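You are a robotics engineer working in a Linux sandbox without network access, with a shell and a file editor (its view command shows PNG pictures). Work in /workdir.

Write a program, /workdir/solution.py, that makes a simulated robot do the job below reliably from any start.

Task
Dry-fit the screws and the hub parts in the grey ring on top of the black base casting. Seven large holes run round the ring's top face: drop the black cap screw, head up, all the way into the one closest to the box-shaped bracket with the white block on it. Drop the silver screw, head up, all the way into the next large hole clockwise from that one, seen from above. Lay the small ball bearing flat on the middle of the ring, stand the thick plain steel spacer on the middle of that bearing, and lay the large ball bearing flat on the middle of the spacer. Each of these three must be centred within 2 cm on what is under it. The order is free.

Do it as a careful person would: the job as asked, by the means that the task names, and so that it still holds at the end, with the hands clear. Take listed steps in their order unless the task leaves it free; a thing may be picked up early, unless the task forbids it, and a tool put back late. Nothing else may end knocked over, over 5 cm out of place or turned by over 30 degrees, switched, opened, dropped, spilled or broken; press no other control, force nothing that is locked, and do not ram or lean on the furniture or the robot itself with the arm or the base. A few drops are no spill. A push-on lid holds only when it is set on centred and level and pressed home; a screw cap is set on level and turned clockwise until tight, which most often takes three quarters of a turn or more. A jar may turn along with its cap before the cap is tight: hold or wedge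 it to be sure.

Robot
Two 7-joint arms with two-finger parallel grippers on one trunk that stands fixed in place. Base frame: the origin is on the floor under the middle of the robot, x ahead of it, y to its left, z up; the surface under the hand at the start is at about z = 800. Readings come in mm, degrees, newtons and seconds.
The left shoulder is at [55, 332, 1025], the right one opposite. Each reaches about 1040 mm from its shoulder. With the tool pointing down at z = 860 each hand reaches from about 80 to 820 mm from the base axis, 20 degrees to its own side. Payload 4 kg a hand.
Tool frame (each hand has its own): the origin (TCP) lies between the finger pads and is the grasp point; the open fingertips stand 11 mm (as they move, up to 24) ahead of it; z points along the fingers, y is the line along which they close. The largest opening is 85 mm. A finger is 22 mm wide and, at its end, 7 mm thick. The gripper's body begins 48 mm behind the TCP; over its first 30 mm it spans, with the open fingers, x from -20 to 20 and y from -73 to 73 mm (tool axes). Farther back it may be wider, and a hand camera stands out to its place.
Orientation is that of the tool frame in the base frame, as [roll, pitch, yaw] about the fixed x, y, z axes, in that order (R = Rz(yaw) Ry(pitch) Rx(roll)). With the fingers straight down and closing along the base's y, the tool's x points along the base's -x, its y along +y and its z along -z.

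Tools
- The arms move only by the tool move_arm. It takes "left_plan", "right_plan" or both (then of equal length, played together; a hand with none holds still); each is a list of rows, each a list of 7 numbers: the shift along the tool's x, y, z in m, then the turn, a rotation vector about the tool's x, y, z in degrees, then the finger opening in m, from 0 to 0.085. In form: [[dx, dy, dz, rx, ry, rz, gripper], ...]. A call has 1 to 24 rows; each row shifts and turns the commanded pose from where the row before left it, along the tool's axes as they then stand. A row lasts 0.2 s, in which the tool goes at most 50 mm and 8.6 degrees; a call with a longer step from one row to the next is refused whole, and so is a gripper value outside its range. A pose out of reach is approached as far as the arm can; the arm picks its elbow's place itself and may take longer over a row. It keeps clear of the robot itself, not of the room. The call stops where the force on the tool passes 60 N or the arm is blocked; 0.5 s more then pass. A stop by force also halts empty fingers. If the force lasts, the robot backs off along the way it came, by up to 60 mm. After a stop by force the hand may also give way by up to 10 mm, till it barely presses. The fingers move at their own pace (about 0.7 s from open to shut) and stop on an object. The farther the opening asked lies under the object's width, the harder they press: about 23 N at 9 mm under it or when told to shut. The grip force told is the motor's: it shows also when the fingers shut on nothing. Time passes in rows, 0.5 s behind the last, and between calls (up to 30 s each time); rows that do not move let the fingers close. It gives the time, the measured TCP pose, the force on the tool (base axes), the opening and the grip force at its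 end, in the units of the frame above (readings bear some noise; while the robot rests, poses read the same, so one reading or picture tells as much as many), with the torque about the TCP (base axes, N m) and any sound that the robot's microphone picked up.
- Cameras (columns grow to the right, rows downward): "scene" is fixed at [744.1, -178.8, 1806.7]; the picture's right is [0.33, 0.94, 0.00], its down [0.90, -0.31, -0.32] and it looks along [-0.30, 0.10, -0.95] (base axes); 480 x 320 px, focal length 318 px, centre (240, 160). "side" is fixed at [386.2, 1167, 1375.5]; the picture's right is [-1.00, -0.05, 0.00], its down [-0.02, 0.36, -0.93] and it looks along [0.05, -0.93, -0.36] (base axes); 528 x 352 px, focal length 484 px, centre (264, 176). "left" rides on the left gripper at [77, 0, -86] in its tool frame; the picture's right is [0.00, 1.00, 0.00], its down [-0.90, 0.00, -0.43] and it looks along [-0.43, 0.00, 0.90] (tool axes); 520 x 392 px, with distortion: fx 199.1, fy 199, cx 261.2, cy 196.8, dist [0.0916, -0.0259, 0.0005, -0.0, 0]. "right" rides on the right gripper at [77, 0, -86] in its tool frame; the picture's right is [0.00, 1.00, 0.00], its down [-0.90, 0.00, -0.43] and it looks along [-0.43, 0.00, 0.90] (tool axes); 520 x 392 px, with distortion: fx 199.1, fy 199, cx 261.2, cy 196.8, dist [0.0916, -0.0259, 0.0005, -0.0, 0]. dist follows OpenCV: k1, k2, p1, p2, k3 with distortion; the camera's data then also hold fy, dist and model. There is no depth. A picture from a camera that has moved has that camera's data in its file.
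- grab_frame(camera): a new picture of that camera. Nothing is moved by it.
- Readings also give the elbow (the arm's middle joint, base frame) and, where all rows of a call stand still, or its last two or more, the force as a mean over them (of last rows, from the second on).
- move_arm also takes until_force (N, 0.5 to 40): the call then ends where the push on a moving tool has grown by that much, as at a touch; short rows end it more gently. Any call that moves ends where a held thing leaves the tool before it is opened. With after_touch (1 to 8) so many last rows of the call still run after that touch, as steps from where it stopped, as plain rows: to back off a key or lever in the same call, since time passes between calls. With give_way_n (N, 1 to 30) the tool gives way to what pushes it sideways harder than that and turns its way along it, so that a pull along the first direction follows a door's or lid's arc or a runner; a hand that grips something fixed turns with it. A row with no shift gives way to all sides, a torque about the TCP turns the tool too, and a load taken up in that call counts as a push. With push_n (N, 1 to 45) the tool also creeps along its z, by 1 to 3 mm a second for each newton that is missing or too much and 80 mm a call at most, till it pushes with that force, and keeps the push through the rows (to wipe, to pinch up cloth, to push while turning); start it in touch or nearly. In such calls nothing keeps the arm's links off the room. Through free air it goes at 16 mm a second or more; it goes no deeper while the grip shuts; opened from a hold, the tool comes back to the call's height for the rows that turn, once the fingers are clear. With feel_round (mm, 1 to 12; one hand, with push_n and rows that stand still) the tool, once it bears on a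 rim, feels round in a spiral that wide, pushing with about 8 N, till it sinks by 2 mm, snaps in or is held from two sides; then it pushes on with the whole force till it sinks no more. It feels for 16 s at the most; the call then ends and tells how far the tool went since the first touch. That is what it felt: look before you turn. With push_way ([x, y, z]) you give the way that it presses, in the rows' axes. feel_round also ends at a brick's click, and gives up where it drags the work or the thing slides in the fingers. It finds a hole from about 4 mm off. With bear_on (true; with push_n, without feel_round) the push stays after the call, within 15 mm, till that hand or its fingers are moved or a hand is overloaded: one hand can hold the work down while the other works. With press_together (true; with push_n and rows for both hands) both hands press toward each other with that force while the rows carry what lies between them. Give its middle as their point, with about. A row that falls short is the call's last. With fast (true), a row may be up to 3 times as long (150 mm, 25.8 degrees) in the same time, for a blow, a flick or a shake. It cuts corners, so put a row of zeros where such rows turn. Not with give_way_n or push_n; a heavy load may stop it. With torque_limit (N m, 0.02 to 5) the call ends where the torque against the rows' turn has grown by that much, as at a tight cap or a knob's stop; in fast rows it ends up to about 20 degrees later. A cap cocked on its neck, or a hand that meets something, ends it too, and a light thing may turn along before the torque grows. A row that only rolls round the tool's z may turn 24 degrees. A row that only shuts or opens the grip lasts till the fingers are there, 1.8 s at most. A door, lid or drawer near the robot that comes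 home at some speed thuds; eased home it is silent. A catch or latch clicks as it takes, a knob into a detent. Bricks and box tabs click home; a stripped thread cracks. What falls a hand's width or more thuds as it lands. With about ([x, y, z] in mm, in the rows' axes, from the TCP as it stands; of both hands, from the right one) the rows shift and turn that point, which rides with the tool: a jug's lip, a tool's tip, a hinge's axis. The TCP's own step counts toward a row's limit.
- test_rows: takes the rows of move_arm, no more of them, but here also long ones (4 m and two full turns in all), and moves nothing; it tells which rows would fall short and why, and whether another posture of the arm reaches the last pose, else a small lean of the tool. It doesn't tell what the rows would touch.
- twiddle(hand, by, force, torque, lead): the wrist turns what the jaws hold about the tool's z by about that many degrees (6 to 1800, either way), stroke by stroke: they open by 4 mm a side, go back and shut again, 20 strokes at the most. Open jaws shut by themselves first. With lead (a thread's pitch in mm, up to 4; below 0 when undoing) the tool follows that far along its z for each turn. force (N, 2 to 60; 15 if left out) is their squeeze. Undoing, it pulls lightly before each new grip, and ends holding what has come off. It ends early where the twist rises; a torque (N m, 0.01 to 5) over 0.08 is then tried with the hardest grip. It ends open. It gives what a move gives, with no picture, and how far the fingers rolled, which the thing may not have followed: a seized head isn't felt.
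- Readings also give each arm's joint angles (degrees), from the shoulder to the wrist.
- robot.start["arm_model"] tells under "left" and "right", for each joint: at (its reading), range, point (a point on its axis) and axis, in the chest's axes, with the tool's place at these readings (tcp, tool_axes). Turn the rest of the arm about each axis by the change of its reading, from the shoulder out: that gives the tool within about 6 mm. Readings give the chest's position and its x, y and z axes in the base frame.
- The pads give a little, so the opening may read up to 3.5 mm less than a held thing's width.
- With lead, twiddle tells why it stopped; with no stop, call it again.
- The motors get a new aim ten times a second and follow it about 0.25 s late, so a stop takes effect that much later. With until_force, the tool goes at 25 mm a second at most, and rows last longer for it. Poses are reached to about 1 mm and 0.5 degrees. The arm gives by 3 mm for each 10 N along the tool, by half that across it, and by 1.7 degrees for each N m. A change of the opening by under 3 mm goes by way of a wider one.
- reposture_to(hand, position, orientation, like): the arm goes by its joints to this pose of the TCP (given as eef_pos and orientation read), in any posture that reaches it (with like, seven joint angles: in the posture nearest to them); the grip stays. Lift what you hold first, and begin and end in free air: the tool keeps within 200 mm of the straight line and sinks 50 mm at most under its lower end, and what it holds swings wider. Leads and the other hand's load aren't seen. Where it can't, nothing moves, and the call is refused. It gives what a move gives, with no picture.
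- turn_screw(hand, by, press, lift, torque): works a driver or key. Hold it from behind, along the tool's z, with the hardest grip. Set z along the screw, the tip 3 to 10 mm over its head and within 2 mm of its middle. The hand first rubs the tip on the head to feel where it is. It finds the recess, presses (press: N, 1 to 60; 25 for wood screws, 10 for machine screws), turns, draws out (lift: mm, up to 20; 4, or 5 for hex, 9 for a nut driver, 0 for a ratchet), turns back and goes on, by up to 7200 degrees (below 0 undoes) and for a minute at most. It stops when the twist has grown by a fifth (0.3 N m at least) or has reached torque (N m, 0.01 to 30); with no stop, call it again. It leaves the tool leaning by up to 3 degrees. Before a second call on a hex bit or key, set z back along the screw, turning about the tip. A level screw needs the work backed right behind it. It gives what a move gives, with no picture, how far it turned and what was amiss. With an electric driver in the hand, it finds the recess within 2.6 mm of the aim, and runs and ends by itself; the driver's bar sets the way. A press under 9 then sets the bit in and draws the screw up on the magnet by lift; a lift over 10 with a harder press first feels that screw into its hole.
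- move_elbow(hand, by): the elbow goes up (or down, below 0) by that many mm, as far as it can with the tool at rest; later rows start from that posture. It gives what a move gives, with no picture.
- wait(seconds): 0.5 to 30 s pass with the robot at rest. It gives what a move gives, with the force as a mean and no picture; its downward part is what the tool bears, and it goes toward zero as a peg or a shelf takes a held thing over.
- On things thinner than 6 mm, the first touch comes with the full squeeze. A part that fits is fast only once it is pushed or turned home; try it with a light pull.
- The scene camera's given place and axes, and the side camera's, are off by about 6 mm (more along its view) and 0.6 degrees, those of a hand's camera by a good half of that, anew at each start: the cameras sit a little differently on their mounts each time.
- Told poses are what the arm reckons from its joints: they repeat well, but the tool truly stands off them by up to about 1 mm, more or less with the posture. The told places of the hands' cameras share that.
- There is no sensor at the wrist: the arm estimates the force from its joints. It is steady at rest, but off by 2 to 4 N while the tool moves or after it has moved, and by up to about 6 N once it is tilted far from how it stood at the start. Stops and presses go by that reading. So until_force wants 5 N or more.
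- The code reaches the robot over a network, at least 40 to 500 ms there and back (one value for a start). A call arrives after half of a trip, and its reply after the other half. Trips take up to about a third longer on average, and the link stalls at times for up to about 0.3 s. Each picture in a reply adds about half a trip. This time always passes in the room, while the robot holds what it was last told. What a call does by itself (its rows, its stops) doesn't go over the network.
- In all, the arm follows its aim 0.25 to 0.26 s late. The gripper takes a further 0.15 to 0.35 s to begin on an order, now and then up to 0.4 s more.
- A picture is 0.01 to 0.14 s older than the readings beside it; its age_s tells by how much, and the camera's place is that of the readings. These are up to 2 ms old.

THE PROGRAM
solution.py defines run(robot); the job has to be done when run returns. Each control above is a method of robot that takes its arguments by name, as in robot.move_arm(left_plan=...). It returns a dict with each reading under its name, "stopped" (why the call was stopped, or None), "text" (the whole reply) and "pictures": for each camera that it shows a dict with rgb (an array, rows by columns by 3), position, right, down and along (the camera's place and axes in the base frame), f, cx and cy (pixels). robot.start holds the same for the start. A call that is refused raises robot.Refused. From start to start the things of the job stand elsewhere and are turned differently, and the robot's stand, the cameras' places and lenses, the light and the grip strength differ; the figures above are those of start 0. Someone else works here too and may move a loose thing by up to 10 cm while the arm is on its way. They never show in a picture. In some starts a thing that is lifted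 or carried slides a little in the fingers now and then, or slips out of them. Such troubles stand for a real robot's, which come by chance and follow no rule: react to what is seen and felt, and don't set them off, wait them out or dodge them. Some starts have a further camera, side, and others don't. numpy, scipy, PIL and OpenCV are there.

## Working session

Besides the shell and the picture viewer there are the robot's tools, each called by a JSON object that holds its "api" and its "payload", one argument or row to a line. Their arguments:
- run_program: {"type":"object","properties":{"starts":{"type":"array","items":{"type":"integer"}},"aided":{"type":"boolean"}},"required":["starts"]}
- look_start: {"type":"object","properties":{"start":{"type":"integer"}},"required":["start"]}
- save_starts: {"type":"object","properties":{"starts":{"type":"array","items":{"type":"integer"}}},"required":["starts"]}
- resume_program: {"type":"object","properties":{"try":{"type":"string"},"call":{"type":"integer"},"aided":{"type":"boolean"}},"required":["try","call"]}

Start 0 reads:
time: 0.0
left_eef_pos: [374.0, 335.3, 1129.3]
left_orientation: [-180.0, 0.1, -179.9]
left_ft_force: [0.0, 0.0, 0.0]
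left_moment: [0.0, 0.0, 0.0]
left_width: 85.1
left_grip_force: 0.0
left_joint angles: [-62.5, 36.8, -111.6, 89.9, 34.8, 102.8, 134.9]
left_elbow: [162.0, 556.2, 1365.1]
right_eef_pos: [373.6, -335.6, 1129.2]
right_orientation: [180.0, 0.0, 180.0]
right_ft_force: [0.0, 0.0, 0.0]
right_moment: [0.0, 0.0, 0.0]
right_width: 85.1
right_grip_force: 0.0
right_joint angles: [104.5, -28.0, 69.9, 92.9, 26.4, 96.7, 146.3]
right_elbow: [118.2, -513.9, 1398.9]
chest position: [-0.1, 0.1, 1024.8]
chest axes: [[1.0, 0.0, 0.0], [0.0, 1.0, 0.0], [0.0, 0.0, 1.0]]
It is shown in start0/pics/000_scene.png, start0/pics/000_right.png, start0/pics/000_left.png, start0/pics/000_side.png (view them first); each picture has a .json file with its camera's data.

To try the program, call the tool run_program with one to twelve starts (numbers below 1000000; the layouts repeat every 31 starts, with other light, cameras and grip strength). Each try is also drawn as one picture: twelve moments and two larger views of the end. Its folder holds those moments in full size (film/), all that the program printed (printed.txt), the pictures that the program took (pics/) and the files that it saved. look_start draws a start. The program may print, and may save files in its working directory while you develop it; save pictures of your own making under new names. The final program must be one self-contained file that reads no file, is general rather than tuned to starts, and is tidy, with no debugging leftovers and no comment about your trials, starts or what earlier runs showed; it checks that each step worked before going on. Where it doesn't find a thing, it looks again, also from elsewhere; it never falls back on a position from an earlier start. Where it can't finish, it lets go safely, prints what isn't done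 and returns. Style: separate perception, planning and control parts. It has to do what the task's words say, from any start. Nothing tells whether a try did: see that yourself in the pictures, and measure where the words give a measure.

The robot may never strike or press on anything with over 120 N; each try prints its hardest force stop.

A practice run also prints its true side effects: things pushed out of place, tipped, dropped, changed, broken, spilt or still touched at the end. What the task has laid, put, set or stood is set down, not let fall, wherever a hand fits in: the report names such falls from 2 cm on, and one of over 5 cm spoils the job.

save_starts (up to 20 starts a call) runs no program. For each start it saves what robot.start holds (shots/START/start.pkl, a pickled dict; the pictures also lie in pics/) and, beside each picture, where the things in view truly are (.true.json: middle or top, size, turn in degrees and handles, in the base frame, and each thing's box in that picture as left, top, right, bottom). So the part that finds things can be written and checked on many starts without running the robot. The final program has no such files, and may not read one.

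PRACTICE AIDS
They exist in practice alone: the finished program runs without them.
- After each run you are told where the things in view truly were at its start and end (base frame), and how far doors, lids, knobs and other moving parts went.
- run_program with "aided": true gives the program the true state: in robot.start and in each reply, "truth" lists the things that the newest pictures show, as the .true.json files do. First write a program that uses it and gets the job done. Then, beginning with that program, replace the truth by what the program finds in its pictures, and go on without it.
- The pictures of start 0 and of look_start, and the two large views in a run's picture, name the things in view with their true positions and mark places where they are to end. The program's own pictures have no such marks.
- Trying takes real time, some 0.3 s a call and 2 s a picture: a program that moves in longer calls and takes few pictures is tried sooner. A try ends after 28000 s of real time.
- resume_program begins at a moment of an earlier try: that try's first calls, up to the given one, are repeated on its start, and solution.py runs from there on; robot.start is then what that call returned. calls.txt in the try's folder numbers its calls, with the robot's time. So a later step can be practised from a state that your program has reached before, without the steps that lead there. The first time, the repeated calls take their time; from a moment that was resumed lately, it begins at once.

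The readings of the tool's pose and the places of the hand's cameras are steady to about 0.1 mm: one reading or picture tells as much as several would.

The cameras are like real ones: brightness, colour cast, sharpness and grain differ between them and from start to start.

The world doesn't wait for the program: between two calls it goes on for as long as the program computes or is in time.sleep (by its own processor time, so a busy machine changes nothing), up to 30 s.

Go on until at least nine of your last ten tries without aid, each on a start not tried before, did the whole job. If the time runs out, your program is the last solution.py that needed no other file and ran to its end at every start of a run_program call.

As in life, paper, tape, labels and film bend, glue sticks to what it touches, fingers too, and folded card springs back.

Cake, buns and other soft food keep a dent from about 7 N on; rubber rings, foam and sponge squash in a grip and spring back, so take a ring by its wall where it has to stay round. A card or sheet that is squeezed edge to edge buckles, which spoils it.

```bash
cd /workdir; ls -laR . | head -50; cat start0/pics/*.json; nproc; python3 -c "import cv2, numpy, scipy; print(cv2.__version__, numpy.__version__, scipy.__version__)"; python3 --version
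```

```text
.:
total 16
drwxr-xr-x  4 agent agent 4096 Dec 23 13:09 .
drwxr-xr-x 22 root  root  4096 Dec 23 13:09 ..
drwxr-xr-x  2 agent agent 4096 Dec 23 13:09 pics
drwxr-xr-x  3 agent agent 4096 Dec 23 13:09 start0

./pics:
total 8
drwxr-xr-x 2 agent agent 4096 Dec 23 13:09 .
drwxr-xr-x 4 agent agent 4096 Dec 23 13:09 ..

./start0:
total 12
drwxr-xr-x 3 agent agent 4096 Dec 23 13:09 .
drwxr-xr-x 4 agent agent 4096 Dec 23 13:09 ..
drwxr-xr-x 2 agent agent 4096 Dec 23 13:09 pics

./start0/pics:
total 1080
drwxr-xr-x 2 agent agent   4096 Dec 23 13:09 .
drwxr-xr-x 3 agent agent   4096 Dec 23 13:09 ..
-rw-r--r-- 1 agent agent    270 Jan  1  1970 000_left.json
-rw-r--r-- 1 agent agent 265991 Jan  1  1970 000_left.png
-rw-r--r-- 1 agent agent    268 Jan  1  1970 000_right.json
-rw-r--r-- 1 agent agent 259273 Jan  1  1970 000_right.png
-rw-r--r-- 1 agent agent    195 Jan  1  1970 000_scene.json
-rw-r--r-- 1 agent agent 260325 Jan  1  1970 000_scene.png
-rw-r--r-- 1 agent agent    197 Jan  1  1970 000_side.json
-rw-r--r-- 1 agent agent 288500 Jan  1  1970 000_side.png
{"position": [297.2, 336.7, 1215.3], "right": [-0.0015, 1.0, -0.0005], "down": [0.9023, 0.0016, 0.4311], "along": [0.4311, 0.0002, -0.9023], "f": 199.1, "cx": 261.2, "cy": 196.8, "fy": 199.0, "dist": [0.0916, -0.0259, 0.0005, -0.0, 0], "model": "radial", "age_s": 0.134}{"position": [296.2, -336.0, 1215.5], "right": [0.0, 1.0, -0.0005], "down": [0.9027, 0.0002, 0.4303], "along": [0.4303, -0.0004, -0.9027], "f": 199.1, "cx": 261.2, "cy": 196.8, "fy": 199.0, "dist": [0.0916, -0.0259, 0.0005, -0.0, 0], "model": "radial", "age_s": 0.134}{"position": [744.1, -178.8, 1806.7], "right": [0.3286, 0.9445, 0.0], "down": [0.8963, -0.3118, -0.3154], "along": [-0.2979, 0.1036, -0.949], "f": 317.5, "cx": 240.0, "cy": 160.0, "age_s":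 0.117}{"position": [386.2, 1167.0, 1375.5], "right": [-0.9985, -0.0546, 0.0], "down": [-0.0196, 0.3583, -0.9334], "along": [0.0509, -0.932, -0.3588], "f": 483.6, "cx": 264.0, "cy": 176.0, "age_s": 0.141}2
4.12.0 2.3.5 1.16.1
Python 3.13.15
```

View /workdir/start0/pics/000_scene.png

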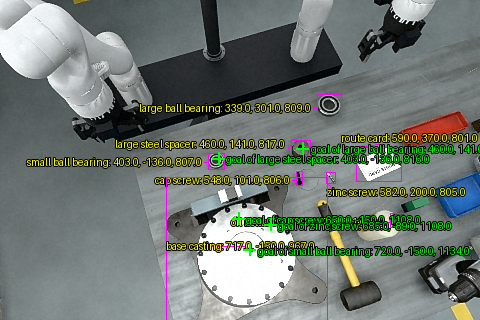

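View /workdir/start0/pics/000_right.png

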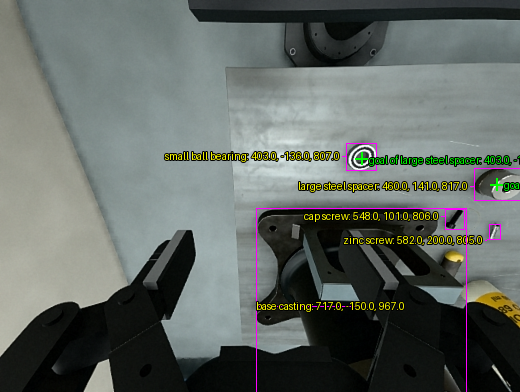

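View /workdir/start0/pics/000_left.png

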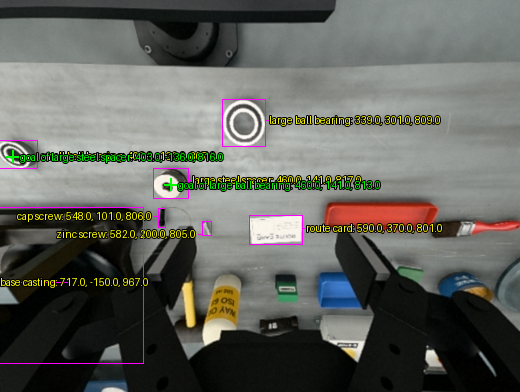

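View /workdir/start0/pics/000_side.png

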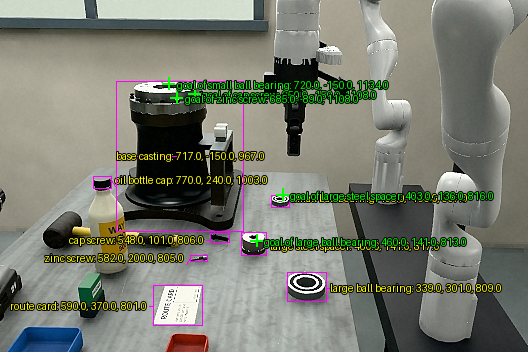

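{"api": "save_starts", "payload": {
  "starts": [0,1,2,3,4,5,6,7,8,9,10,11,12,13,14,15]
}}

```text
shots/0: start.pkl, pics/000_scene.true.json, pics/000_right.true.json, pics/000_left.true.json, pics/000_side.true.json
shots/1: start.pkl, pics/000_scene.true.json, pics/000_right.true.json, pics/000_left.true.json, pics/000_side.true.json
shots/2: start.pkl, pics/000_scene.true.json, pics/000_right.true.json, pics/000_left.true.json, pics/000_side.true.json
shots/3: start.pkl, pics/000_scene.true.json, pics/000_right.true.json, pics/000_left.true.json, pics/000_side.true.json
shots/4: start.pkl, pics/000_scene.true.json, pics/000_right.true.json, pics/000_left.true.json, pics/000_side.true.json
shots/5: start.pkl, pics/000_scene.true.json, pics/000_right.true.json, pics/000_left.true.json, pics/000_side.true.json
shots/6: start.pkl, pics/000_scene.true.json, pics/000_right.true.json, pics/000_left.true.json, pics/000_side.true.json
shots/7: start.pkl, pics/000_scene.true.json, pics/000_right.true.json, pics/000_left.true.json, pics/000_side.true.json
shots/8: start.pkl, pics/000_scene.true.json, pics/000_right.true.json, pics/000_left.true.json, pics/000_side.true.json
shots/9: start.pkl, pics/000_scene.true.json, pics/000_right.true.json, pics/000_left.true.json, pics/000_side.true.json
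shots/10: start.pkl, pics/000_scene.true.json, pics/000_right.true.json, pics/000_left.true.json, pics/000_side.true.json
shots/11: start.pkl, pics/000_scene.true.json, pics/000_right.true.json, pics/000_left.true.json, pics/000_side.true.json
shots/12: start.pkl, pics/000_scene.true.json, pics/000_right.true.json, pics/000_left.true.json, pics/000_side.true.json
shots/13: start.pkl, pics/000_scene.true.json, pics/000_right.true.json, pics/000_left.true.json, pics/000_side.true.json
shots/14: start.pkl, pics/000_scene.true.json, pics/000_right.true.json, pics/000_left.true.json, pics/000_side.true.json
shots/15: start.pkl, pics/000_scene.true.json, pics/000_right.true.json, pics/000_left.true.json, pics/000_side.true.json
```

```bash
cd /workdir; ls shots/0 shots/0/pics; cat shots/0/pics/000_scene.true.json; echo; cat shots/0/pics/000_side.true.json; python3 -c "
import pickle
s=pickle.load(open('shots/0/start.pkl','rb'))
for k,v in s.items():
    if k=='pictures':
        for c,p in v.items(): print(c,{a:(b if a!='rgb' else b.shape) for a,b in p.items()})
    else: print(k,':',v)
"
```

```text
shots/0:
pics
start.pkl

shots/0/pics:
000_left.json
000_left.png
000_left.true.json
000_right.json
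000_right.png
000_right.true.json
000_scene.json
000_scene.png
000_scene.true.json
000_side.json
000_side.png
000_side.true.json
{"time_s": 0.0, "things": [{"name": "cap screw", "centre": [548.0, 101.0, 806.0], "size": [16.0, 15.0, 45.0], "yaw": -90.0, "tilt": 85, "foot_top_z": [795.0, 818.0], "box": [296, 171, 302, 185]}, {"name": "front ring hole", "top": [650.0, -150.0, 1108.0], "size": [11.0, 11.0], "yaw": -90.0}, {"name": "zinc screw", "centre": [582.0, 200.0, 805.0], "size": [12.0, 12.0, 38.0], "yaw": -90.0, "tilt": 86, "foot_top_z": [796.0, 814.0], "box": [326, 172, 335, 183]}, {"name": "front left ring hole", "top": [685.0, -89.0, 1108.0], "size": [11.0, 11.0], "yaw": -90.0}, {"name": "small ball bearing", "centre": [403.0, -136.0, 807.0], "size": [52.0, 49.0, 15.0], "yaw": -53.0, "tilt": 0, "foot_top_z": [800.0, 815.0], "box": [208, 153, 224, 169]}, {"name": "gear ring face", "top": [720.0, -150.0, 1134.0], "size": [120.0, 120.0], "yaw": -90.0}, {"name": "large steel spacer", "centre": [460.0, 141.0, 817.0], "size": [58.0, 58.0, 34.0], "yaw": 125.0, "tilt": 0, "foot_top_z": [800.0, 834.0], "box": [291, 140, 310, 159]}, {"name": "large ball bearing", "centre": [339.0, 301.0, 809.0], "size": [80.0, 76.0, 18.0], "yaw": -106.0, "tilt": 0, "foot_top_z": [800.0, 818.0], "box": [317, 94, 341, 117]}, {"name": "route card", "centre": [590.0, 370.0, 801.0], "size": [127.0, 76.0, 2.0], "yaw": -86.0, "tilt": 0, "foot_top_z": [800.0, 802.0], "box": [356, 147, 401, 181]}, {"name": "oil bottle cap", "centre": [770.0, 240.0, 1003.0], "size": [34.0, 34.0, 16.0], "yaw": -90.0, "tilt": 0, "foot_top_z": [995.0, 1011.0], "box": [390, 213, 407, 227]}, {"name": "base casting", "centre": [717.0, -150.0, 967.0], "size": [402.0, 387.0, 334.0], "yaw": -90.0, "tilt": 0, "foot_top_z": [800.0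, 1134.0], "box": [166, 177, 327, 320]}]}
{"time_s": 0.0, "things": [{"name": "cap screw", "centre": [548.0, 101.0, 806.0], "size": [16.0, 15.0, 45.0], "yaw": -90.0, "tilt": 85, "foot_top_z": [795.0, 818.0], "box": [210, 233, 229, 242]}, {"name": "front ring hole", "top": [650.0, -150.0, 1108.0], "size": [11.0, 11.0], "yaw": -90.0}, {"name": "zinc screw", "centre": [582.0, 200.0, 805.0], "size": [12.0, 12.0, 38.0], "yaw": -90.0, "tilt": 86, "foot_top_z": [796.0, 814.0], "box": [190, 255, 207, 261]}, {"name": "front left ring hole", "top": [685.0, -89.0, 1108.0], "size": [11.0, 11.0], "yaw": -90.0}, {"name": "small ball bearing", "centre": [403.0, -136.0, 807.0], "size": [52.0, 49.0, 15.0], "yaw": -53.0, "tilt": 0, "foot_top_z": [800.0, 815.0], "box": [271, 195, 289, 207]}, {"name": "gear ring face", "top": [720.0, -150.0, 1134.0], "size": [120.0, 120.0], "yaw": -90.0}, {"name": "large steel spacer", "centre": [460.0, 141.0, 817.0], "size": [58.0, 58.0, 34.0], "yaw": 125.0, "tilt": 0, "foot_top_z": [800.0, 834.0], "box": [241, 232, 266, 255]}, {"name": "large ball bearing", "centre": [339.0, 301.0, 809.0], "size": [80.0, 76.0, 18.0], "yaw": -106.0, "tilt": 0, "foot_top_z": [800.0, 818.0], "box": [287, 272, 326, 301]}, {"name": "route card", "centre": [590.0, 370.0, 801.0], "size": [127.0, 76.0, 2.0], "yaw": -86.0, "tilt": 0, "foot_top_z": [800.0, 802.0], "box": [153, 285, 202, 325]}, {"name": "oil bottle cap", "centre": [770.0, 240.0, 1003.0], "size": [34.0, 34.0, 16.0], "yaw": -90.0, "tilt": 0, "foot_top_z": [995.0, 1011.0], "box": [93, 176, 111, 188]}, {"name": "base casting", "centre": [717.0, -150.0, 967.0], "size": [402.0, 387.0, 334.0], "yaw": -90.0, "tilt": 0, "foot_top_z": [800.0, 1134.0], "box": [116, 81, 243, 231]}]}stopped : None
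text : time: 0.0
left_eef_pos: [374.0, 335.3, 1129.3]
left_orientation: [-180.0, 0.1, -179.9]
left_ft_force: [0.0, 0.0, 0.0]
left_moment: [0.0, 0.0, 0.0]
left_width: 85.1
left_grip_force: 0.0
left_joint angles: [-62.5, 36.8, -111.6, 89.9, 34.8, 102.8, 134.9]
left_elbow: [162.0, 556.2, 1365.1]
right_eef_pos: [373.6, -335.6, 1129.2]
right_orientation: [180.0, 0.0, 180.0]
right_ft_force: [0.0, 0.0, 0.0]
right_moment: [0.0, 0.0, 0.0]
right_width: 85.1
right_grip_force: 0.0
right_joint angles: [104.5, -28.0, 69.9, 92.9, 26.4, 96.7, 146.3]
right_elbow: [118.2, -513.9, 1398.9]
chest position: [-0.1, 0.1, 1024.8]
chest axes: [[1.0, 0.0, 0.0], [0.0, 1.0, 0.0], [0.0, 0.0, 1.0]]
time : 0.0
left_eef_pos : [374.0, 335.3, 1129.3]
left_orientation : [-180.0, 0.1, -179.9]
left_ft_force : [0.0, 0.0, 0.0]
left_moment : [0.0, 0.0, 0.0]
left_width : 85.1
left_grip_force : 0.0
left_joint angles : [-62.5, 36.8, -111.6, 89.9, 34.8, 102.8, 134.9]
left_elbow : [162.0, 556.2, 1365.1]
right_eef_pos : [373.6, -335.6, 1129.2]
right_orientation : [180.0, 0.0, 180.0]
right_ft_force : [0.0, 0.0, 0.0]
right_moment : [0.0, 0.0, 0.0]
right_width : 85.1
right_grip_force : 0.0
right_joint angles : [104.5, -28.0, 69.9, 92.9, 26.4, 96.7, 146.3]
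right_elbow : [118.2, -513.9, 1398.9]
chest position : [-0.1, 0.1, 1024.8]
chest axes : [[1.0, 0.0, 0.0], [0.0, 1.0, 0.0], [0.0, 0.0, 1.0]]
scene {'position': array([ 744.1, -178.8, 1806.7]), 'right': array([0.3286, 0.9445, 0.    ]), 'down': array([ 0.8963, -0.3118, -0.3154]), 'along': array([-0.2979,  0.1036, -0.949 ]), 'f': 317.5, 'cx': 240.0, 'cy': 160.0, 'age_s': 0.117, 'rgb': (320, 480, 3)}
right {'position': array([ 296.2, -336. , 1215.5]), 'right': array([ 0.e+00,  1.e+00, -5.e-04]), 'down': array([9.027e-01, 2.000e-04, 4.303e-01]), 'along': array([ 4.303e-01, -4.000e-04, -9.027e-01]), 'f': 199.1, 'cx': 261.2, 'cy': 196.8, 'fy': 199.0, 'dist': array([ 0.0916, -0.0259,  0.0005, -0.    ,  0.    ]), 'model': 'radial', 'age_s': 0.134, 'rgb': (392, 520, 3)}
left {'position': array([ 297.2,  336.7, 1215.3]), 'right': array([-1.5e-03,  1.0e+00, -5.0e-04]), 'down': array([0.9023, 0.0016, 0.4311]), 'along': array([ 4.311e-01,  2.000e-04, -9.023e-01]), 'f': 199.1, 'cx': 261.2, 'cy': 196.8, 'fy': 199.0, 'dist': array([ 0.0916, -0.0259,  0.0005, -0.    ,  0.    ]), 'model': 'radial', 'age_s': 0.134, 'rgb': (392, 520, 3)}
side {'position': array([ 386.2, 1167. , 1375.5]), 'right': array([-0.9985, -0.0546,  0.    ]), 'down': array([-0.0196,  0.3583, -0.9334]), 'along': array([ 0.0509, -0.932 , -0.3588]), 'f': 483.6, 'cx': 264.0, 'cy': 176.0, 'age_s': 0.141, 'rgb': (352, 528, 3)}
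arm_model : {'left': {'at': [-62.54, 36.79, -111.63, 89.89, 34.84, 102.78, 134.91], 'range': [[-175.0, 175.0], [-126.0, 126.0], [-175.0, 175.0], [2.0, 145.0], [-175.0, 175.0], [-117.0, 117.0], [-175.0, 175.0]], 'point': [[60.0, 330.0, -128.4], [55.2, 332.5, 0.0], [107.7, 447.2, 168.5], [161.5, 555.9, 340.5], [300.9, 409.0, 390.4], [373.8, 335.8, 414.0], [373.8, 335.6, 246.5]], 'axis': [[0.0, 0.0, -1.0], [-0.8873, 0.4612, 0.0], [0.2762, 0.5313, 0.8009], [0.6705, 0.4905, -0.5567], [0.6892, -0.6896, 0.2223], [0.7073, 0.7069, 0.0005], [0.0012, -0.0005, -1.0]], 'slides': [False, False, False, False, False, False, False], 'tcp': [374.0, 335.5, 104.5], 'tool_axes': [[-1.0, -0.0013, -0.0012], [-0.0013, 1.0, -0.0005], [0.0012, -0.0005, -1.0]]}, 'right': {'at': [104.55, -28.01, 69.9, 92.85, 26.38, 96.74, 146.25], 'range': [[-175.0, 175.0], [-126.0, 126.0], [-175.0, 175.0], [2.0, 145.0], [-175.0, 175.0], [-117.0, 117.0], [-175.0, 175.0]], 'point': [[60.0, -330.0, -128.4], [65.2, -328.7, 0.0], [96.2, -422.7, 185.7], [117.6, -513.8, 374.3], [286.3, -394.2, 401.5], [373.7, -335.7, 414.0], [373.6, -335.6, 246.5]], 'axis': [[0.0, 0.0, 1.0], [-0.9679, -0.2512, 0.0], [-0.118, 0.4546, -0.8829], [-0.5409, 0.7162, 0.4411], [-0.8259, -0.5515, -0.1173], [-0.5553, 0.8317, -0.0003], [-0.0001, 0.0003, 1.0]], 'slides': [False, False, False, False, False, False, False], 'tcp': [373.6, -335.6, 104.5], 'tool_axes': [[-1.0, 0.0003, -0.0001], [0.0003, 1.0, -0.0003], [0.0001, -0.0003, -1.0]]}}
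```

{"api": "save_starts", "payload": {
  "starts": [16,17,18,19,20,21,22,23,24,25,26,27,28,29,30]
}}

```text
shots/16: start.pkl, pics/000_scene.true.json, pics/000_right.true.json, pics/000_left.true.json, pics/000_side.true.json
shots/17: start.pkl, pics/000_scene.true.json, pics/000_right.true.json, pics/000_left.true.json, pics/000_side.true.json
shots/18: start.pkl, pics/000_scene.true.json, pics/000_right.true.json, pics/000_left.true.json, pics/000_side.true.json
shots/19: start.pkl, pics/000_scene.true.json, pics/000_right.true.json, pics/000_left.true.json, pics/000_side.true.json
shots/20: start.pkl, pics/000_scene.true.json, pics/000_right.true.json, pics/000_left.true.json, pics/000_side.true.json
shots/21: start.pkl, pics/000_scene.true.json, pics/000_right.true.json, pics/000_left.true.json, pics/000_side.true.json
shots/22: start.pkl, pics/000_scene.true.json, pics/000_right.true.json, pics/000_left.true.json, pics/000_side.true.json
shots/23: start.pkl, pics/000_scene.true.json, pics/000_right.true.json, pics/000_left.true.json, pics/000_side.true.json
shots/24: start.pkl, pics/000_scene.true.json, pics/000_right.true.json, pics/000_left.true.json, pics/000_side.true.json
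shots/25: start.pkl, pics/000_scene.true.json, pics/000_right.true.json, pics/000_left.true.json, pics/000_side.true.json
shots/26: start.pkl, pics/000_scene.true.json, pics/000_right.true.json, pics/000_left.true.json, pics/000_side.true.json
shots/27: start.pkl, pics/000_scene.true.json, pics/000_right.true.json, pics/000_left.true.json, pics/000_side.true.json
shots/28: start.pkl, pics/000_scene.true.json, pics/000_right.true.json, pics/000_left.true.json, pics/000_side.true.json
shots/29: start.pkl, pics/000_scene.true.json, pics/000_right.true.json, pics/000_left.true.json, pics/000_side.true.json
shots/30: start.pkl, pics/000_scene.true.json, pics/000_right.true.json, pics/000_left.true.json, pics/000_side.true.json
```

```bash
cd /workdir; mkdir -p dev; cat > dev/sheet.py <<'E'
import pickle,sys,numpy as np,cv2
def sheet(ims,cols):
    h=max(i.shape[0] for i in ims);w=max(i.shape[1] for i in ims)
    rows=(len(ims)+cols-1)//cols
    S=np.zeros((rows*h,cols*w,3),np.uint8)
    for k,i in enumerate(ims):
        if i.ndim==2:i=np.dstack([i]*3)
        S[(k//cols)*h:(k//cols)*h+i.shape[0],(k%cols)*w:(k%cols)*w+i.shape[1]]=i
    return S
def save(n,im): cv2.imwrite(n,im[...,::-1] if im.ndim==3 else im)
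if __name__=='__main__':
    for cam in ['scene','left','right']:
        ims=[]
        for s in range(12):
            p=pickle.load(open(f'shots/{s}/start.pkl','rb'))['pictures']
            im=p[cam]['rgb'].copy();cv2.putText(im,str(s),(5,20),0,0.7,(255,0,0),2);ims.append(im)
        save(f'dev/sheet_{cam}.png',sheet(ims,3))
E
python3 dev/sheet.py; python3 - <<'E'
import json,glob,pickle
for s in range(16):
    T={}
    for f in glob.glob(f'/workdir/shots/{s}/pics/*.true.json'):
        for t in json.load(open(f))['things']: T[t['name']]=t
    st=pickle.load(open(f'/workdir/shots/{s}/start.pkl','rb'))
    print(s,list(st['pictures']),st['pictures']['scene']['position'],st['left_eef_pos'],st['chest position'])
    for n,t in sorted(T.items()): print('   ',n,t.get('centre',t.get('top')),t['size'],t['yaw'],t.get('tilt'))
E
```

```text
0 ['scene', 'right', 'left', 'side'] [ 744.1 -178.8 1806.7] [374.0, 335.3, 1129.3] [-0.1, 0.1, 1024.8]
    base casting [717.0, -150.0, 967.0] [402.0, 387.0, 334.0] -90.0 0
    cap screw [548.0, 101.0, 806.0] [16.0, 15.0, 45.0] -90.0 85
    front left ring hole [685.0, -89.0, 1108.0] [11.0, 11.0] -90.0 None
    front ring hole [650.0, -150.0, 1108.0] [11.0, 11.0] -90.0 None
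    gear ring face [720.0, -150.0, 1134.0] [120.0, 120.0] -90.0 None
    large ball bearing [339.0, 301.0, 809.0] [80.0, 76.0, 18.0] -106.0 0
    large steel spacer [460.0, 141.0, 817.0] [58.0, 58.0, 34.0] 125.0 0
    oil bottle cap [770.0, 240.0, 1003.0] [34.0, 34.0, 16.0] -90.0 0
    route card [590.0, 370.0, 801.0] [127.0, 76.0, 2.0] -86.0 0
    small ball bearing [403.0, -136.0, 807.0] [52.0, 49.0, 15.0] -53.0 0
    zinc screw [582.0, 200.0, 805.0] [12.0, 12.0, 38.0] -90.0 86
1 ['scene', 'right', 'left', 'side'] [ 282.9   64.1 1924.7] [373.8, 335.3, 1129.9] [0.1, 0.1, 1024.9]
    base casting [667.0, -200.0, 967.0] [402.0, 387.0, 334.0] -90.0 0
    cap screw [498.0, 51.0, 806.0] [16.0, 15.0, 45.0] -90.0 85
    front left ring hole [635.0, -139.0, 1108.0] [11.0, 11.0] -90.0 None
    front ring hole [600.0, -200.0, 1108.0] [11.0, 11.0] -90.0 None
    gear ring face [670.0, -200.0, 1134.0] [120.0, 120.0] -90.0 None
    large ball bearing [367.0, 319.0, 809.0] [80.0, 76.0, 18.0] -109.0 0
    large steel spacer [235.0, -47.0, 817.0] [58.0, 58.0, 34.0] -113.0 0
    oil bottle [720.0, 190.0, 904.0] [72.0, 72.0, 208.0] -90.0 0
    oil bottle cap [720.0, 190.0, 1003.0] [34.0, 34.0, 16.0] -90.0 0
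    pin tray [493.0, 550.0, 812.0] [230.0, 65.0, 25.0] -90.0 0
    pre-inked stamp [700.0, 350.0, 834.0] [56.0, 28.0, 68.0] -90.0 0
    route card [540.0, 320.0, 801.0] [127.0, 76.0, 2.0] -86.0 0
    small ball bearing [350.0, 3.0, 807.0] [52.0, 49.0, 15.0] 150.0 0
    zinc screw [532.0, 150.0, 805.0] [12.0, 12.0, 38.0] -90.0 86
2 ['scene', 'right', 'left', 'side'] [ 454.8  -48.7 1911.2] [373.9, 335.4, 1129.2] [-0.1, -0.2, 1024.9]
    base casting [667.0, -200.0, 967.0] [402.0, 387.0, 334.0] -90.0 0
    cap screw [498.0, 51.0, 806.0] [16.0, 15.0, 45.0] -90.0 85
    front left ring hole [635.0, -139.0, 1108.0] [11.0, 11.0] -90.0 None
    front ring hole [600.0, -200.0, 1108.0] [11.0, 11.0] -90.0 None
    gear ring face [670.0, -200.0, 1134.0] [120.0, 120.0] -90.0 None
    large ball bearing [268.0, 140.0, 809.0] [80.0, 76.0, 18.0] -21.0 0
    large steel spacer [239.0, -8.0, 817.0] [58.0, 58.0, 34.0] 180.0 0
    oil bottle [720.0, 190.0, 904.0] [72.0, 72.0, 208.0] -90.0 0
    oil bottle cap [720.0, 190.0, 1003.0] [34.0, 34.0, 16.0] -90.0 0
    pin tray [493.0, 550.0, 812.0] [230.0, 65.0, 25.0] -90.0 0
    pre-inked stamp [700.0, 350.0, 834.0] [56.0, 28.0, 68.0] -90.0 0
    route card [540.0, 320.0, 801.0] [127.0, 76.0, 2.0] -86.0 0
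    small ball bearing [335.0, -14.0, 807.0] [52.0, 49.0, 15.0] 126.0 0
    zinc screw [532.0, 150.0, 805.0] [12.0, 12.0, 38.0] -90.0 86
3 ['scene', 'right', 'left', 'side'] [ 435.3  -72.5 1901.5] [373.9, 335.2, 1129.5] [-0.1, 0.0, 1024.8]
    base casting [667.0, -200.0, 967.0] [402.0, 387.0, 334.0] -90.0 0
    cap screw [498.0, 51.0, 806.0] [16.0, 15.0, 45.0] -90.0 85
    front left ring hole [635.0, -139.0, 1108.0] [11.0, 11.0] -90.0 None
    front ring hole [600.0, -200.0, 1108.0] [11.0, 11.0] -90.0 None
    gear ring face [670.0, -200.0, 1134.0] [120.0, 120.0] -90.0 None
    large ball bearing [415.0, 347.0, 809.0] [80.0, 76.0, 18.0] -148.0 0
    large steel spacer [338.0, 140.0, 817.0] [58.0, 58.0, 34.0] 113.0 0
    oil bottle [720.0, 190.0, 904.0] [72.0, 72.0, 208.0] -90.0 0
    oil bottle cap [720.0, 190.0, 1003.0] [34.0, 34.0, 16.0] -90.0 0
    pin tray [493.0, 550.0, 812.0] [230.0, 65.0, 25.0] -90.0 0
    pre-inked stamp [700.0, 350.0, 834.0] [56.0, 28.0, 68.0] -90.0 0
    route card [540.0, 320.0, 801.0] [127.0, 76.0, 2.0] -86.0 0
    small ball bearing [315.0, -70.0, 807.0] [52.0, 49.0, 15.0] 43.0 0
    zinc screw [532.0, 150.0, 805.0] [12.0, 12.0, 38.0] -90.0 86
4 ['scene', 'right', 'left', 'side'] [ 327.1  -79.7 1937.1] [373.7, 335.3, 1129.2] [-0.1, 0.1, 1024.8]
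    base casting [667.0, -250.0, 967.0] [402.0, 387.0, 334.0] -90.0 0
    cap screw [498.0, 1.0, 806.0] [16.0, 15.0, 45.0] -90.0 85
    front left ring hole [635.0, -189.0, 1108.0] [11.0, 11.0] -90.0 None
    front ring hole [600.0, -250.0, 1108.0] [11.0, 11.0] -90.0 None
    gear ring face [670.0, -250.0, 1134.0] [120.0, 120.0] -90.0 None
    large ball bearing [440.0, 242.0, 809.0] [80.0, 76.0, 18.0] 171.0 0
    large steel spacer [254.0, 97.0, 817.0] [58.0, 58.0, 34.0] 116.0 0
    oil bottle cap [720.0, 140.0, 1003.0] [34.0, 34.0, 16.0] -90.0 0
    pin tray [493.0, 500.0, 812.0] [230.0, 65.0, 25.0] -90.0 0
    pre-inked stamp [700.0, 300.0, 834.0] [56.0, 28.0, 68.0] -90.0 0
    route card [540.0, 270.0, 801.0] [127.0, 76.0, 2.0] -86.0 0
    small ball bearing [432.0, -27.0, 807.0] [52.0, 49.0, 15.0] 88.0 0
    zinc screw [532.0, 100.0, 805.0] [12.0, 12.0, 38.0] -90.0 86
5 ['scene', 'right', 'left', 'side'] [ 637.4   19.5 1889.5] [373.9, 335.4, 1129.3] [0.2, -0.1, 1024.8]
    base casting [667.0, -250.0, 967.0] [402.0, 387.0, 334.0] -90.0 0
    cap screw [498.0, 1.0, 806.0] [16.0, 15.0, 45.0] -90.0 85
    front left ring hole [635.0, -189.0, 1108.0] [11.0, 11.0] -90.0 None
    front ring hole [600.0, -250.0, 1108.0] [11.0, 11.0] -90.0 None
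    gear ring face [670.0, -250.0, 1134.0] [120.0, 120.0] -90.0 None
    large ball bearing [277.0, 249.0, 809.0] [80.0, 76.0, 18.0] 139.0 0
    large steel spacer [273.0, 7.0, 817.0] [58.0, 58.0, 34.0] -162.0 0
    oil bottle cap [720.0, 140.0, 1003.0] [34.0, 34.0, 16.0] -90.0 0
    pin tray [493.0, 500.0, 812.0] [230.0, 65.0, 25.0] -90.0 0
    pre-inked stamp [700.0, 300.0, 834.0] [56.0, 28.0, 68.0] -90.0 0
    route card [540.0, 270.0, 801.0] [127.0, 76.0, 2.0] -86.0 0
    small ball bearing [288.0, -321.0, 807.0] [52.0, 49.0, 15.0] 149.0 0
    zinc screw [532.0, 100.0, 805.0] [12.0, 12.0, 38.0] -90.0 86
6 ['scene', 'right', 'left', 'side'] [ 678.5   11.5 1875.4] [374.1, 335.0, 1129.8] [0.0, 0.1, 1024.8]
    base casting [717.0, -200.0, 967.0] [402.0, 387.0, 334.0] -90.0 0
    cap screw [548.0, 51.0, 806.0] [16.0, 15.0, 45.0] -90.0 85
    front left ring hole [685.0, -139.0, 1108.0] [11.0, 11.0] -90.0 None
    front ring hole [650.0, -200.0, 1108.0] [11.0, 11.0] -90.0 None
    gear ring face [720.0, -200.0, 1134.0] [120.0, 120.0] -90.0 None
    large ball bearing [400.0, 15.0, 809.0] [80.0, 76.0, 18.0] -172.0 0
    large steel spacer [342.0, 236.0, 817.0] [58.0, 58.0, 34.0] -65.0 0
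    oil bottle cap [770.0, 190.0, 1003.0] [34.0, 34.0, 16.0] -90.0 0
    pin tray [543.0, 550.0, 812.0] [230.0, 65.0, 25.0] -90.0 0
    route card [590.0, 320.0, 801.0] [127.0, 76.0, 2.0] -86.0 0
    small ball bearing [296.0, -167.0, 807.0] [52.0, 49.0, 15.0] -151.0 0
    zinc screw [582.0, 150.0, 805.0] [12.0, 12.0, 38.0] -90.0 86
7 ['scene', 'right', 'left', 'side'] [ 671.9 -178.5 1775.6] [373.7, 335.4, 1129.5] [0.1, 0.2, 1024.8]
    base casting [667.0, -150.0, 967.0] [402.0, 387.0, 334.0] -90.0 0
    cap screw [498.0, 101.0, 806.0] [16.0, 15.0, 45.0] -90.0 85
    front left ring hole [635.0, -89.0, 1108.0] [11.0, 11.0] -90.0 None
    front ring hole [600.0, -150.0, 1108.0] [11.0, 11.0] -90.0 None
    gear ring face [670.0, -150.0, 1134.0] [120.0, 120.0] -90.0 None
    large ball bearing [422.0, 216.0, 809.0] [80.0, 76.0, 18.0] 129.0 0
    large steel spacer [395.0, 78.0, 817.0] [58.0, 58.0, 34.0] -85.0 0
    oil bottle [720.0, 240.0, 904.0] [72.0, 72.0, 208.0] -90.0 0
    oil bottle cap [720.0, 240.0, 1003.0] [34.0, 34.0, 16.0] -90.0 0
    pin tray [493.0, 600.0, 812.0] [230.0, 65.0, 25.0] -90.0 0
    pre-inked stamp [700.0, 400.0, 834.0] [56.0, 28.0, 68.0] -90.0 0
    route card [540.0, 370.0, 801.0] [127.0, 76.0, 2.0] -86.0 0
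    small ball bearing [406.0, -134.0, 807.0] [52.0, 49.0, 15.0] -154.0 0
    zinc screw [532.0, 200.0, 805.0] [12.0, 12.0, 38.0] -90.0 86
8 ['scene', 'right', 'left', 'side'] [ 544.6 -238.5 1823.3] [374.0, 335.3, 1129.6] [0.1, 0.1, 1024.9]
    base casting [667.0, -150.0, 967.0] [402.0, 387.0, 334.0] -90.0 0
    cap screw [498.0, 101.0, 806.0] [16.0, 15.0, 45.0] -90.0 85
    front left ring hole [635.0, -89.0, 1108.0] [11.0, 11.0] -90.0 None
    front ring hole [600.0, -150.0, 1108.0] [11.0, 11.0] -90.0 None
    gear ring face [670.0, -150.0, 1134.0] [120.0, 120.0] -90.0 None
    large ball bearing [363.0, 384.0, 809.0] [80.0, 76.0, 18.0] -160.0 0
    large steel spacer [331.0, 258.0, 817.0] [58.0, 58.0, 34.0] 17.0 0
    oil bottle [720.0, 240.0, 904.0] [72.0, 72.0, 208.0] -90.0 0
    oil bottle cap [720.0, 240.0, 1003.0] [34.0, 34.0, 16.0] -90.0 0
    pin tray [493.0, 600.0, 812.0] [230.0, 65.0, 25.0] -90.0 0
    pre-inked stamp [700.0, 400.0, 834.0] [56.0, 28.0, 68.0] -90.0 0
    route card [540.0, 370.0, 801.0] [127.0, 76.0, 2.0] -86.0 0
    small ball bearing [375.0, -113.0, 807.0] [52.0, 49.0, 15.0] -44.0 0
    zinc screw [532.0, 200.0, 805.0] [12.0, 12.0, 38.0] -90.0 86
9 ['scene', 'right', 'left', 'side'] [  78.6   75.5 1858.7] [373.6, 335.6, 1129.5] [0.0, 0.1, 1024.8]
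    base casting [717.0, -150.0, 967.0] [402.0, 387.0, 334.0] -90.0 0
    cap screw [548.0, 101.0, 806.0] [16.0, 15.0, 45.0] -90.0 85
    front left ring hole [685.0, -89.0, 1108.0] [11.0, 11.0] -90.0 None
    front ring hole [650.0, -150.0, 1108.0] [11.0, 11.0] -90.0 None
    gear ring face [720.0, -150.0, 1134.0] [120.0, 120.0] -90.0 None
    large ball bearing [301.0, 418.0, 809.0] [80.0, 76.0, 18.0] 56.0 0
    large steel spacer [346.0, 76.0, 817.0] [58.0, 58.0, 34.0] -117.0 0
    oil bottle cap [770.0, 240.0, 1003.0] [34.0, 34.0, 16.0] -90.0 0
    route card [590.0, 370.0, 801.0] [127.0, 76.0, 2.0] -86.0 0
    small ball bearing [302.0, -62.0, 807.0] [52.0, 49.0, 15.0] 28.0 0
    zinc screw [582.0, 200.0, 805.0] [12.0, 12.0, 38.0] -90.0 86
10 ['scene', 'right', 'left', 'side'] [ 574.2 -249.2 1879.6] [373.7, 335.8, 1129.7] [0.0, -0.0, 1025.0]
    base casting [717.0, -250.0, 967.0] [402.0, 387.0, 334.0] -90.0 0
    cap screw [548.0, 1.0, 806.0] [16.0, 15.0, 45.0] -90.0 85
    front left ring hole [685.0, -189.0, 1108.0] [11.0, 11.0] -90.0 None
    front ring hole [650.0, -250.0, 1108.0] [11.0, 11.0] -90.0 None
    gear ring face [720.0, -250.0, 1134.0] [120.0, 120.0] -90.0 None
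    large ball bearing [412.0, 138.0, 809.0] [80.0, 76.0, 18.0] -110.0 0
    large steel spacer [446.0, -10.0, 817.0] [58.0, 58.0, 34.0] -26.0 0
    pin tray [543.0, 500.0, 812.0] [230.0, 65.0, 25.0] -90.0 0
    route card [590.0, 270.0, 801.0] [127.0, 76.0, 2.0] -86.0 0
    small ball bearing [352.0, 44.0, 807.0] [52.0, 49.0, 15.0] 174.0 0
    zinc screw [582.0, 100.0, 805.0] [12.0, 12.0, 38.0] -90.0 86
11 ['scene', 'right', 'left', 'side'] [ 648.7 -225.6 1862.2] [373.7, 335.2, 1129.4] [0.1, -0.1, 1024.7]
    base casting [717.0, -200.0, 967.0] [402.0, 387.0, 334.0] -90.0 0
    cap screw [548.0, 51.0, 806.0] [16.0, 15.0, 45.0] -90.0 85
    front left ring hole [685.0, -139.0, 1108.0] [11.0, 11.0] -90.0 None
    front ring hole [650.0, -200.0, 1108.0] [11.0, 11.0] -90.0 None
    gear ring face [720.0, -200.0, 1134.0] [120.0, 120.0] -90.0 None
    large ball bearing [398.0, 372.0, 809.0] [80.0, 76.0, 18.0] -137.0 0
    large steel spacer [327.0, 131.0, 817.0] [58.0, 58.0, 34.0] 16.0 0
    oil bottle cap [770.0, 190.0, 1003.0] [34.0, 34.0, 16.0] -90.0 0
    pin tray [543.0, 550.0, 812.0] [230.0, 65.0, 25.0] -90.0 0
    route card [590.0, 320.0, 801.0] [127.0, 76.0, 2.0] -86.0 0
    small ball bearing [463.0, 15.0, 807.0] [52.0, 49.0, 15.0] -168.0 0
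    zinc screw [582.0, 150.0, 805.0] [12.0, 12.0, 38.0] -90.0 86
12 ['scene', 'right', 'left', 'side'] [ 288.7  -20.7 1928.8] [373.6, 335.5, 1129.4] [-0.1, -0.1, 1024.9]
    base casting [667.0, -200.0, 967.0] [402.0, 387.0, 334.0] -90.0 0
    cap screw [498.0, 51.0, 806.0] [16.0, 15.0, 45.0] -90.0 85
    front left ring hole [635.0, -139.0, 1108.0] [11.0, 11.0] -90.0 None
    front ring hole [600.0, -200.0, 1108.0] [11.0, 11.0] -90.0 None
    gear ring face [670.0, -200.0, 1134.0] [120.0, 120.0] -90.0 None
    large ball bearing [265.0, 396.0, 809.0] [80.0, 76.0, 18.0] -145.0 0
    large steel spacer [281.0, 120.0, 817.0] [58.0, 58.0, 34.0] -99.0 0
    oil bottle [720.0, 190.0, 904.0] [72.0, 72.0, 208.0] -90.0 0
    oil bottle cap [720.0, 190.0, 1003.0] [34.0, 34.0, 16.0] -90.0 0
    pin tray [493.0, 550.0, 812.0] [230.0, 65.0, 25.0] -90.0 0
    pre-inked stamp [700.0, 350.0, 834.0] [56.0, 28.0, 68.0] -90.0 0
    route card [540.0, 320.0, 801.0] [127.0, 76.0, 2.0] -86.0 0
    small ball bearing [285.0, -131.0, 807.0] [52.0, 49.0, 15.0] 17.0 0
    zinc screw [532.0, 150.0, 805.0] [12.0, 12.0, 38.0] -90.0 86
13 ['scene', 'right', 'left', 'side'] [ 707.4 -166.3 1848.3] [373.9, 335.5, 1129.8] [-0.2, 0.1, 1024.7]
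    base casting [667.0, -200.0, 967.0] [402.0, 387.0, 334.0] -90.0 0
    cap screw [498.0, 51.0, 806.0] [16.0, 15.0, 45.0] -90.0 85
    front left ring hole [635.0, -139.0, 1108.0] [11.0, 11.0] -90.0 None
    front ring hole [600.0, -200.0, 1108.0] [11.0, 11.0] -90.0 None
    gear ring face [670.0, -200.0, 1134.0] [120.0, 120.0] -90.0 None
    large ball bearing [341.0, 405.0, 809.0] [80.0, 76.0, 18.0] 113.0 0
    large steel spacer [413.0, -170.0, 817.0] [58.0, 58.0, 34.0] -96.0 0
    oil bottle [720.0, 190.0, 904.0] [72.0, 72.0, 208.0] -90.0 0
    oil bottle cap [720.0, 190.0, 1003.0] [34.0, 34.0, 16.0] -90.0 0
    pin tray [493.0, 550.0, 812.0] [230.0, 65.0, 25.0] -90.0 0
    pre-inked stamp [700.0, 350.0, 834.0] [56.0, 28.0, 68.0] -90.0 0
    route card [540.0, 320.0, 801.0] [127.0, 76.0, 2.0] -86.0 0
    small ball bearing [366.0, -335.0, 807.0] [52.0, 49.0, 15.0] -136.0 0
    zinc screw [532.0, 150.0, 805.0] [12.0, 12.0, 38.0] -90.0 86
14 ['scene', 'right', 'left', 'side'] [ 590.2 -196.8 2197.8] [373.6, 335.4, 1129.3] [0.1, 0.2, 1024.9]
    base casting [667.0, -200.0, 967.0] [402.0, 387.0, 334.0] -90.0 0
    cap screw [498.0, 51.0, 806.0] [16.0, 15.0, 45.0] -90.0 85
    front left ring hole [635.0, -139.0, 1108.0] [11.0, 11.0] -90.0 None
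    front ring hole [600.0, -200.0, 1108.0] [11.0, 11.0] -90.0 None
    gear ring face [670.0, -200.0, 1134.0] [120.0, 120.0] -90.0 None
    large ball bearing [351.0, 27.0, 809.0] [80.0, 76.0, 18.0] -164.0 0
    large steel spacer [382.0, -153.0, 817.0] [58.0, 58.0, 34.0] -154.0 0
    oil bottle [720.0, 190.0, 904.0] [72.0, 72.0, 208.0] -90.0 0
    oil bottle cap [720.0, 190.0, 1003.0] [34.0, 34.0, 16.0] -90.0 0
    pin tray [493.0, 550.0, 812.0] [230.0, 65.0, 25.0] -90.0 0
    pre-inked stamp [700.0, 350.0, 834.0] [56.0, 28.0, 68.0] -90.0 0
    route card [540.0, 320.0, 801.0] [127.0, 76.0, 2.0] -86.0 0
    small ball bearing [344.0, -63.0, 807.0] [52.0, 49.0, 15.0] -178.0 0
    zinc screw [532.0, 150.0, 805.0] [12.0, 12.0, 38.0] -90.0 86
15 ['scene', 'right', 'left', 'side'] [ 164.5    5.9 1908.7] [373.4, 335.4, 1129.1] [-0.0, 0.2, 1024.9]
    base casting [667.0, -150.0, 967.0] [402.0, 387.0, 334.0] -90.0 0
    cap screw [498.0, 101.0, 806.0] [16.0, 15.0, 45.0] -90.0 85
    front left ring hole [635.0, -89.0, 1108.0] [11.0, 11.0] -90.0 None
    front ring hole [600.0, -150.0, 1108.0] [11.0, 11.0] -90.0 None
    gear ring face [670.0, -150.0, 1134.0] [120.0, 120.0] -90.0 None
    large ball bearing [311.0, 463.0, 809.0] [80.0, 76.0, 18.0] 46.0 0
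    large steel spacer [255.0, 180.0, 817.0] [58.0, 58.0, 34.0] 136.0 0
    oil bottle [720.0, 240.0, 904.0] [72.0, 72.0, 208.0] -90.0 0
    oil bottle cap [720.0, 240.0, 1003.0] [34.0, 34.0, 16.0] -90.0 0
    pin tray [493.0, 600.0, 812.0] [230.0, 65.0, 25.0] -90.0 0
    pre-inked stamp [700.0, 400.0, 834.0] [56.0, 28.0, 68.0] -90.0 0
    route card [540.0, 370.0, 801.0] [127.0, 76.0, 2.0] -86.0 0
    small ball bearing [423.0, -187.0, 807.0] [52.0, 49.0, 15.0] -124.0 0
    zinc screw [532.0, 200.0, 805.0] [12.0, 12.0, 38.0] -90.0 86
```

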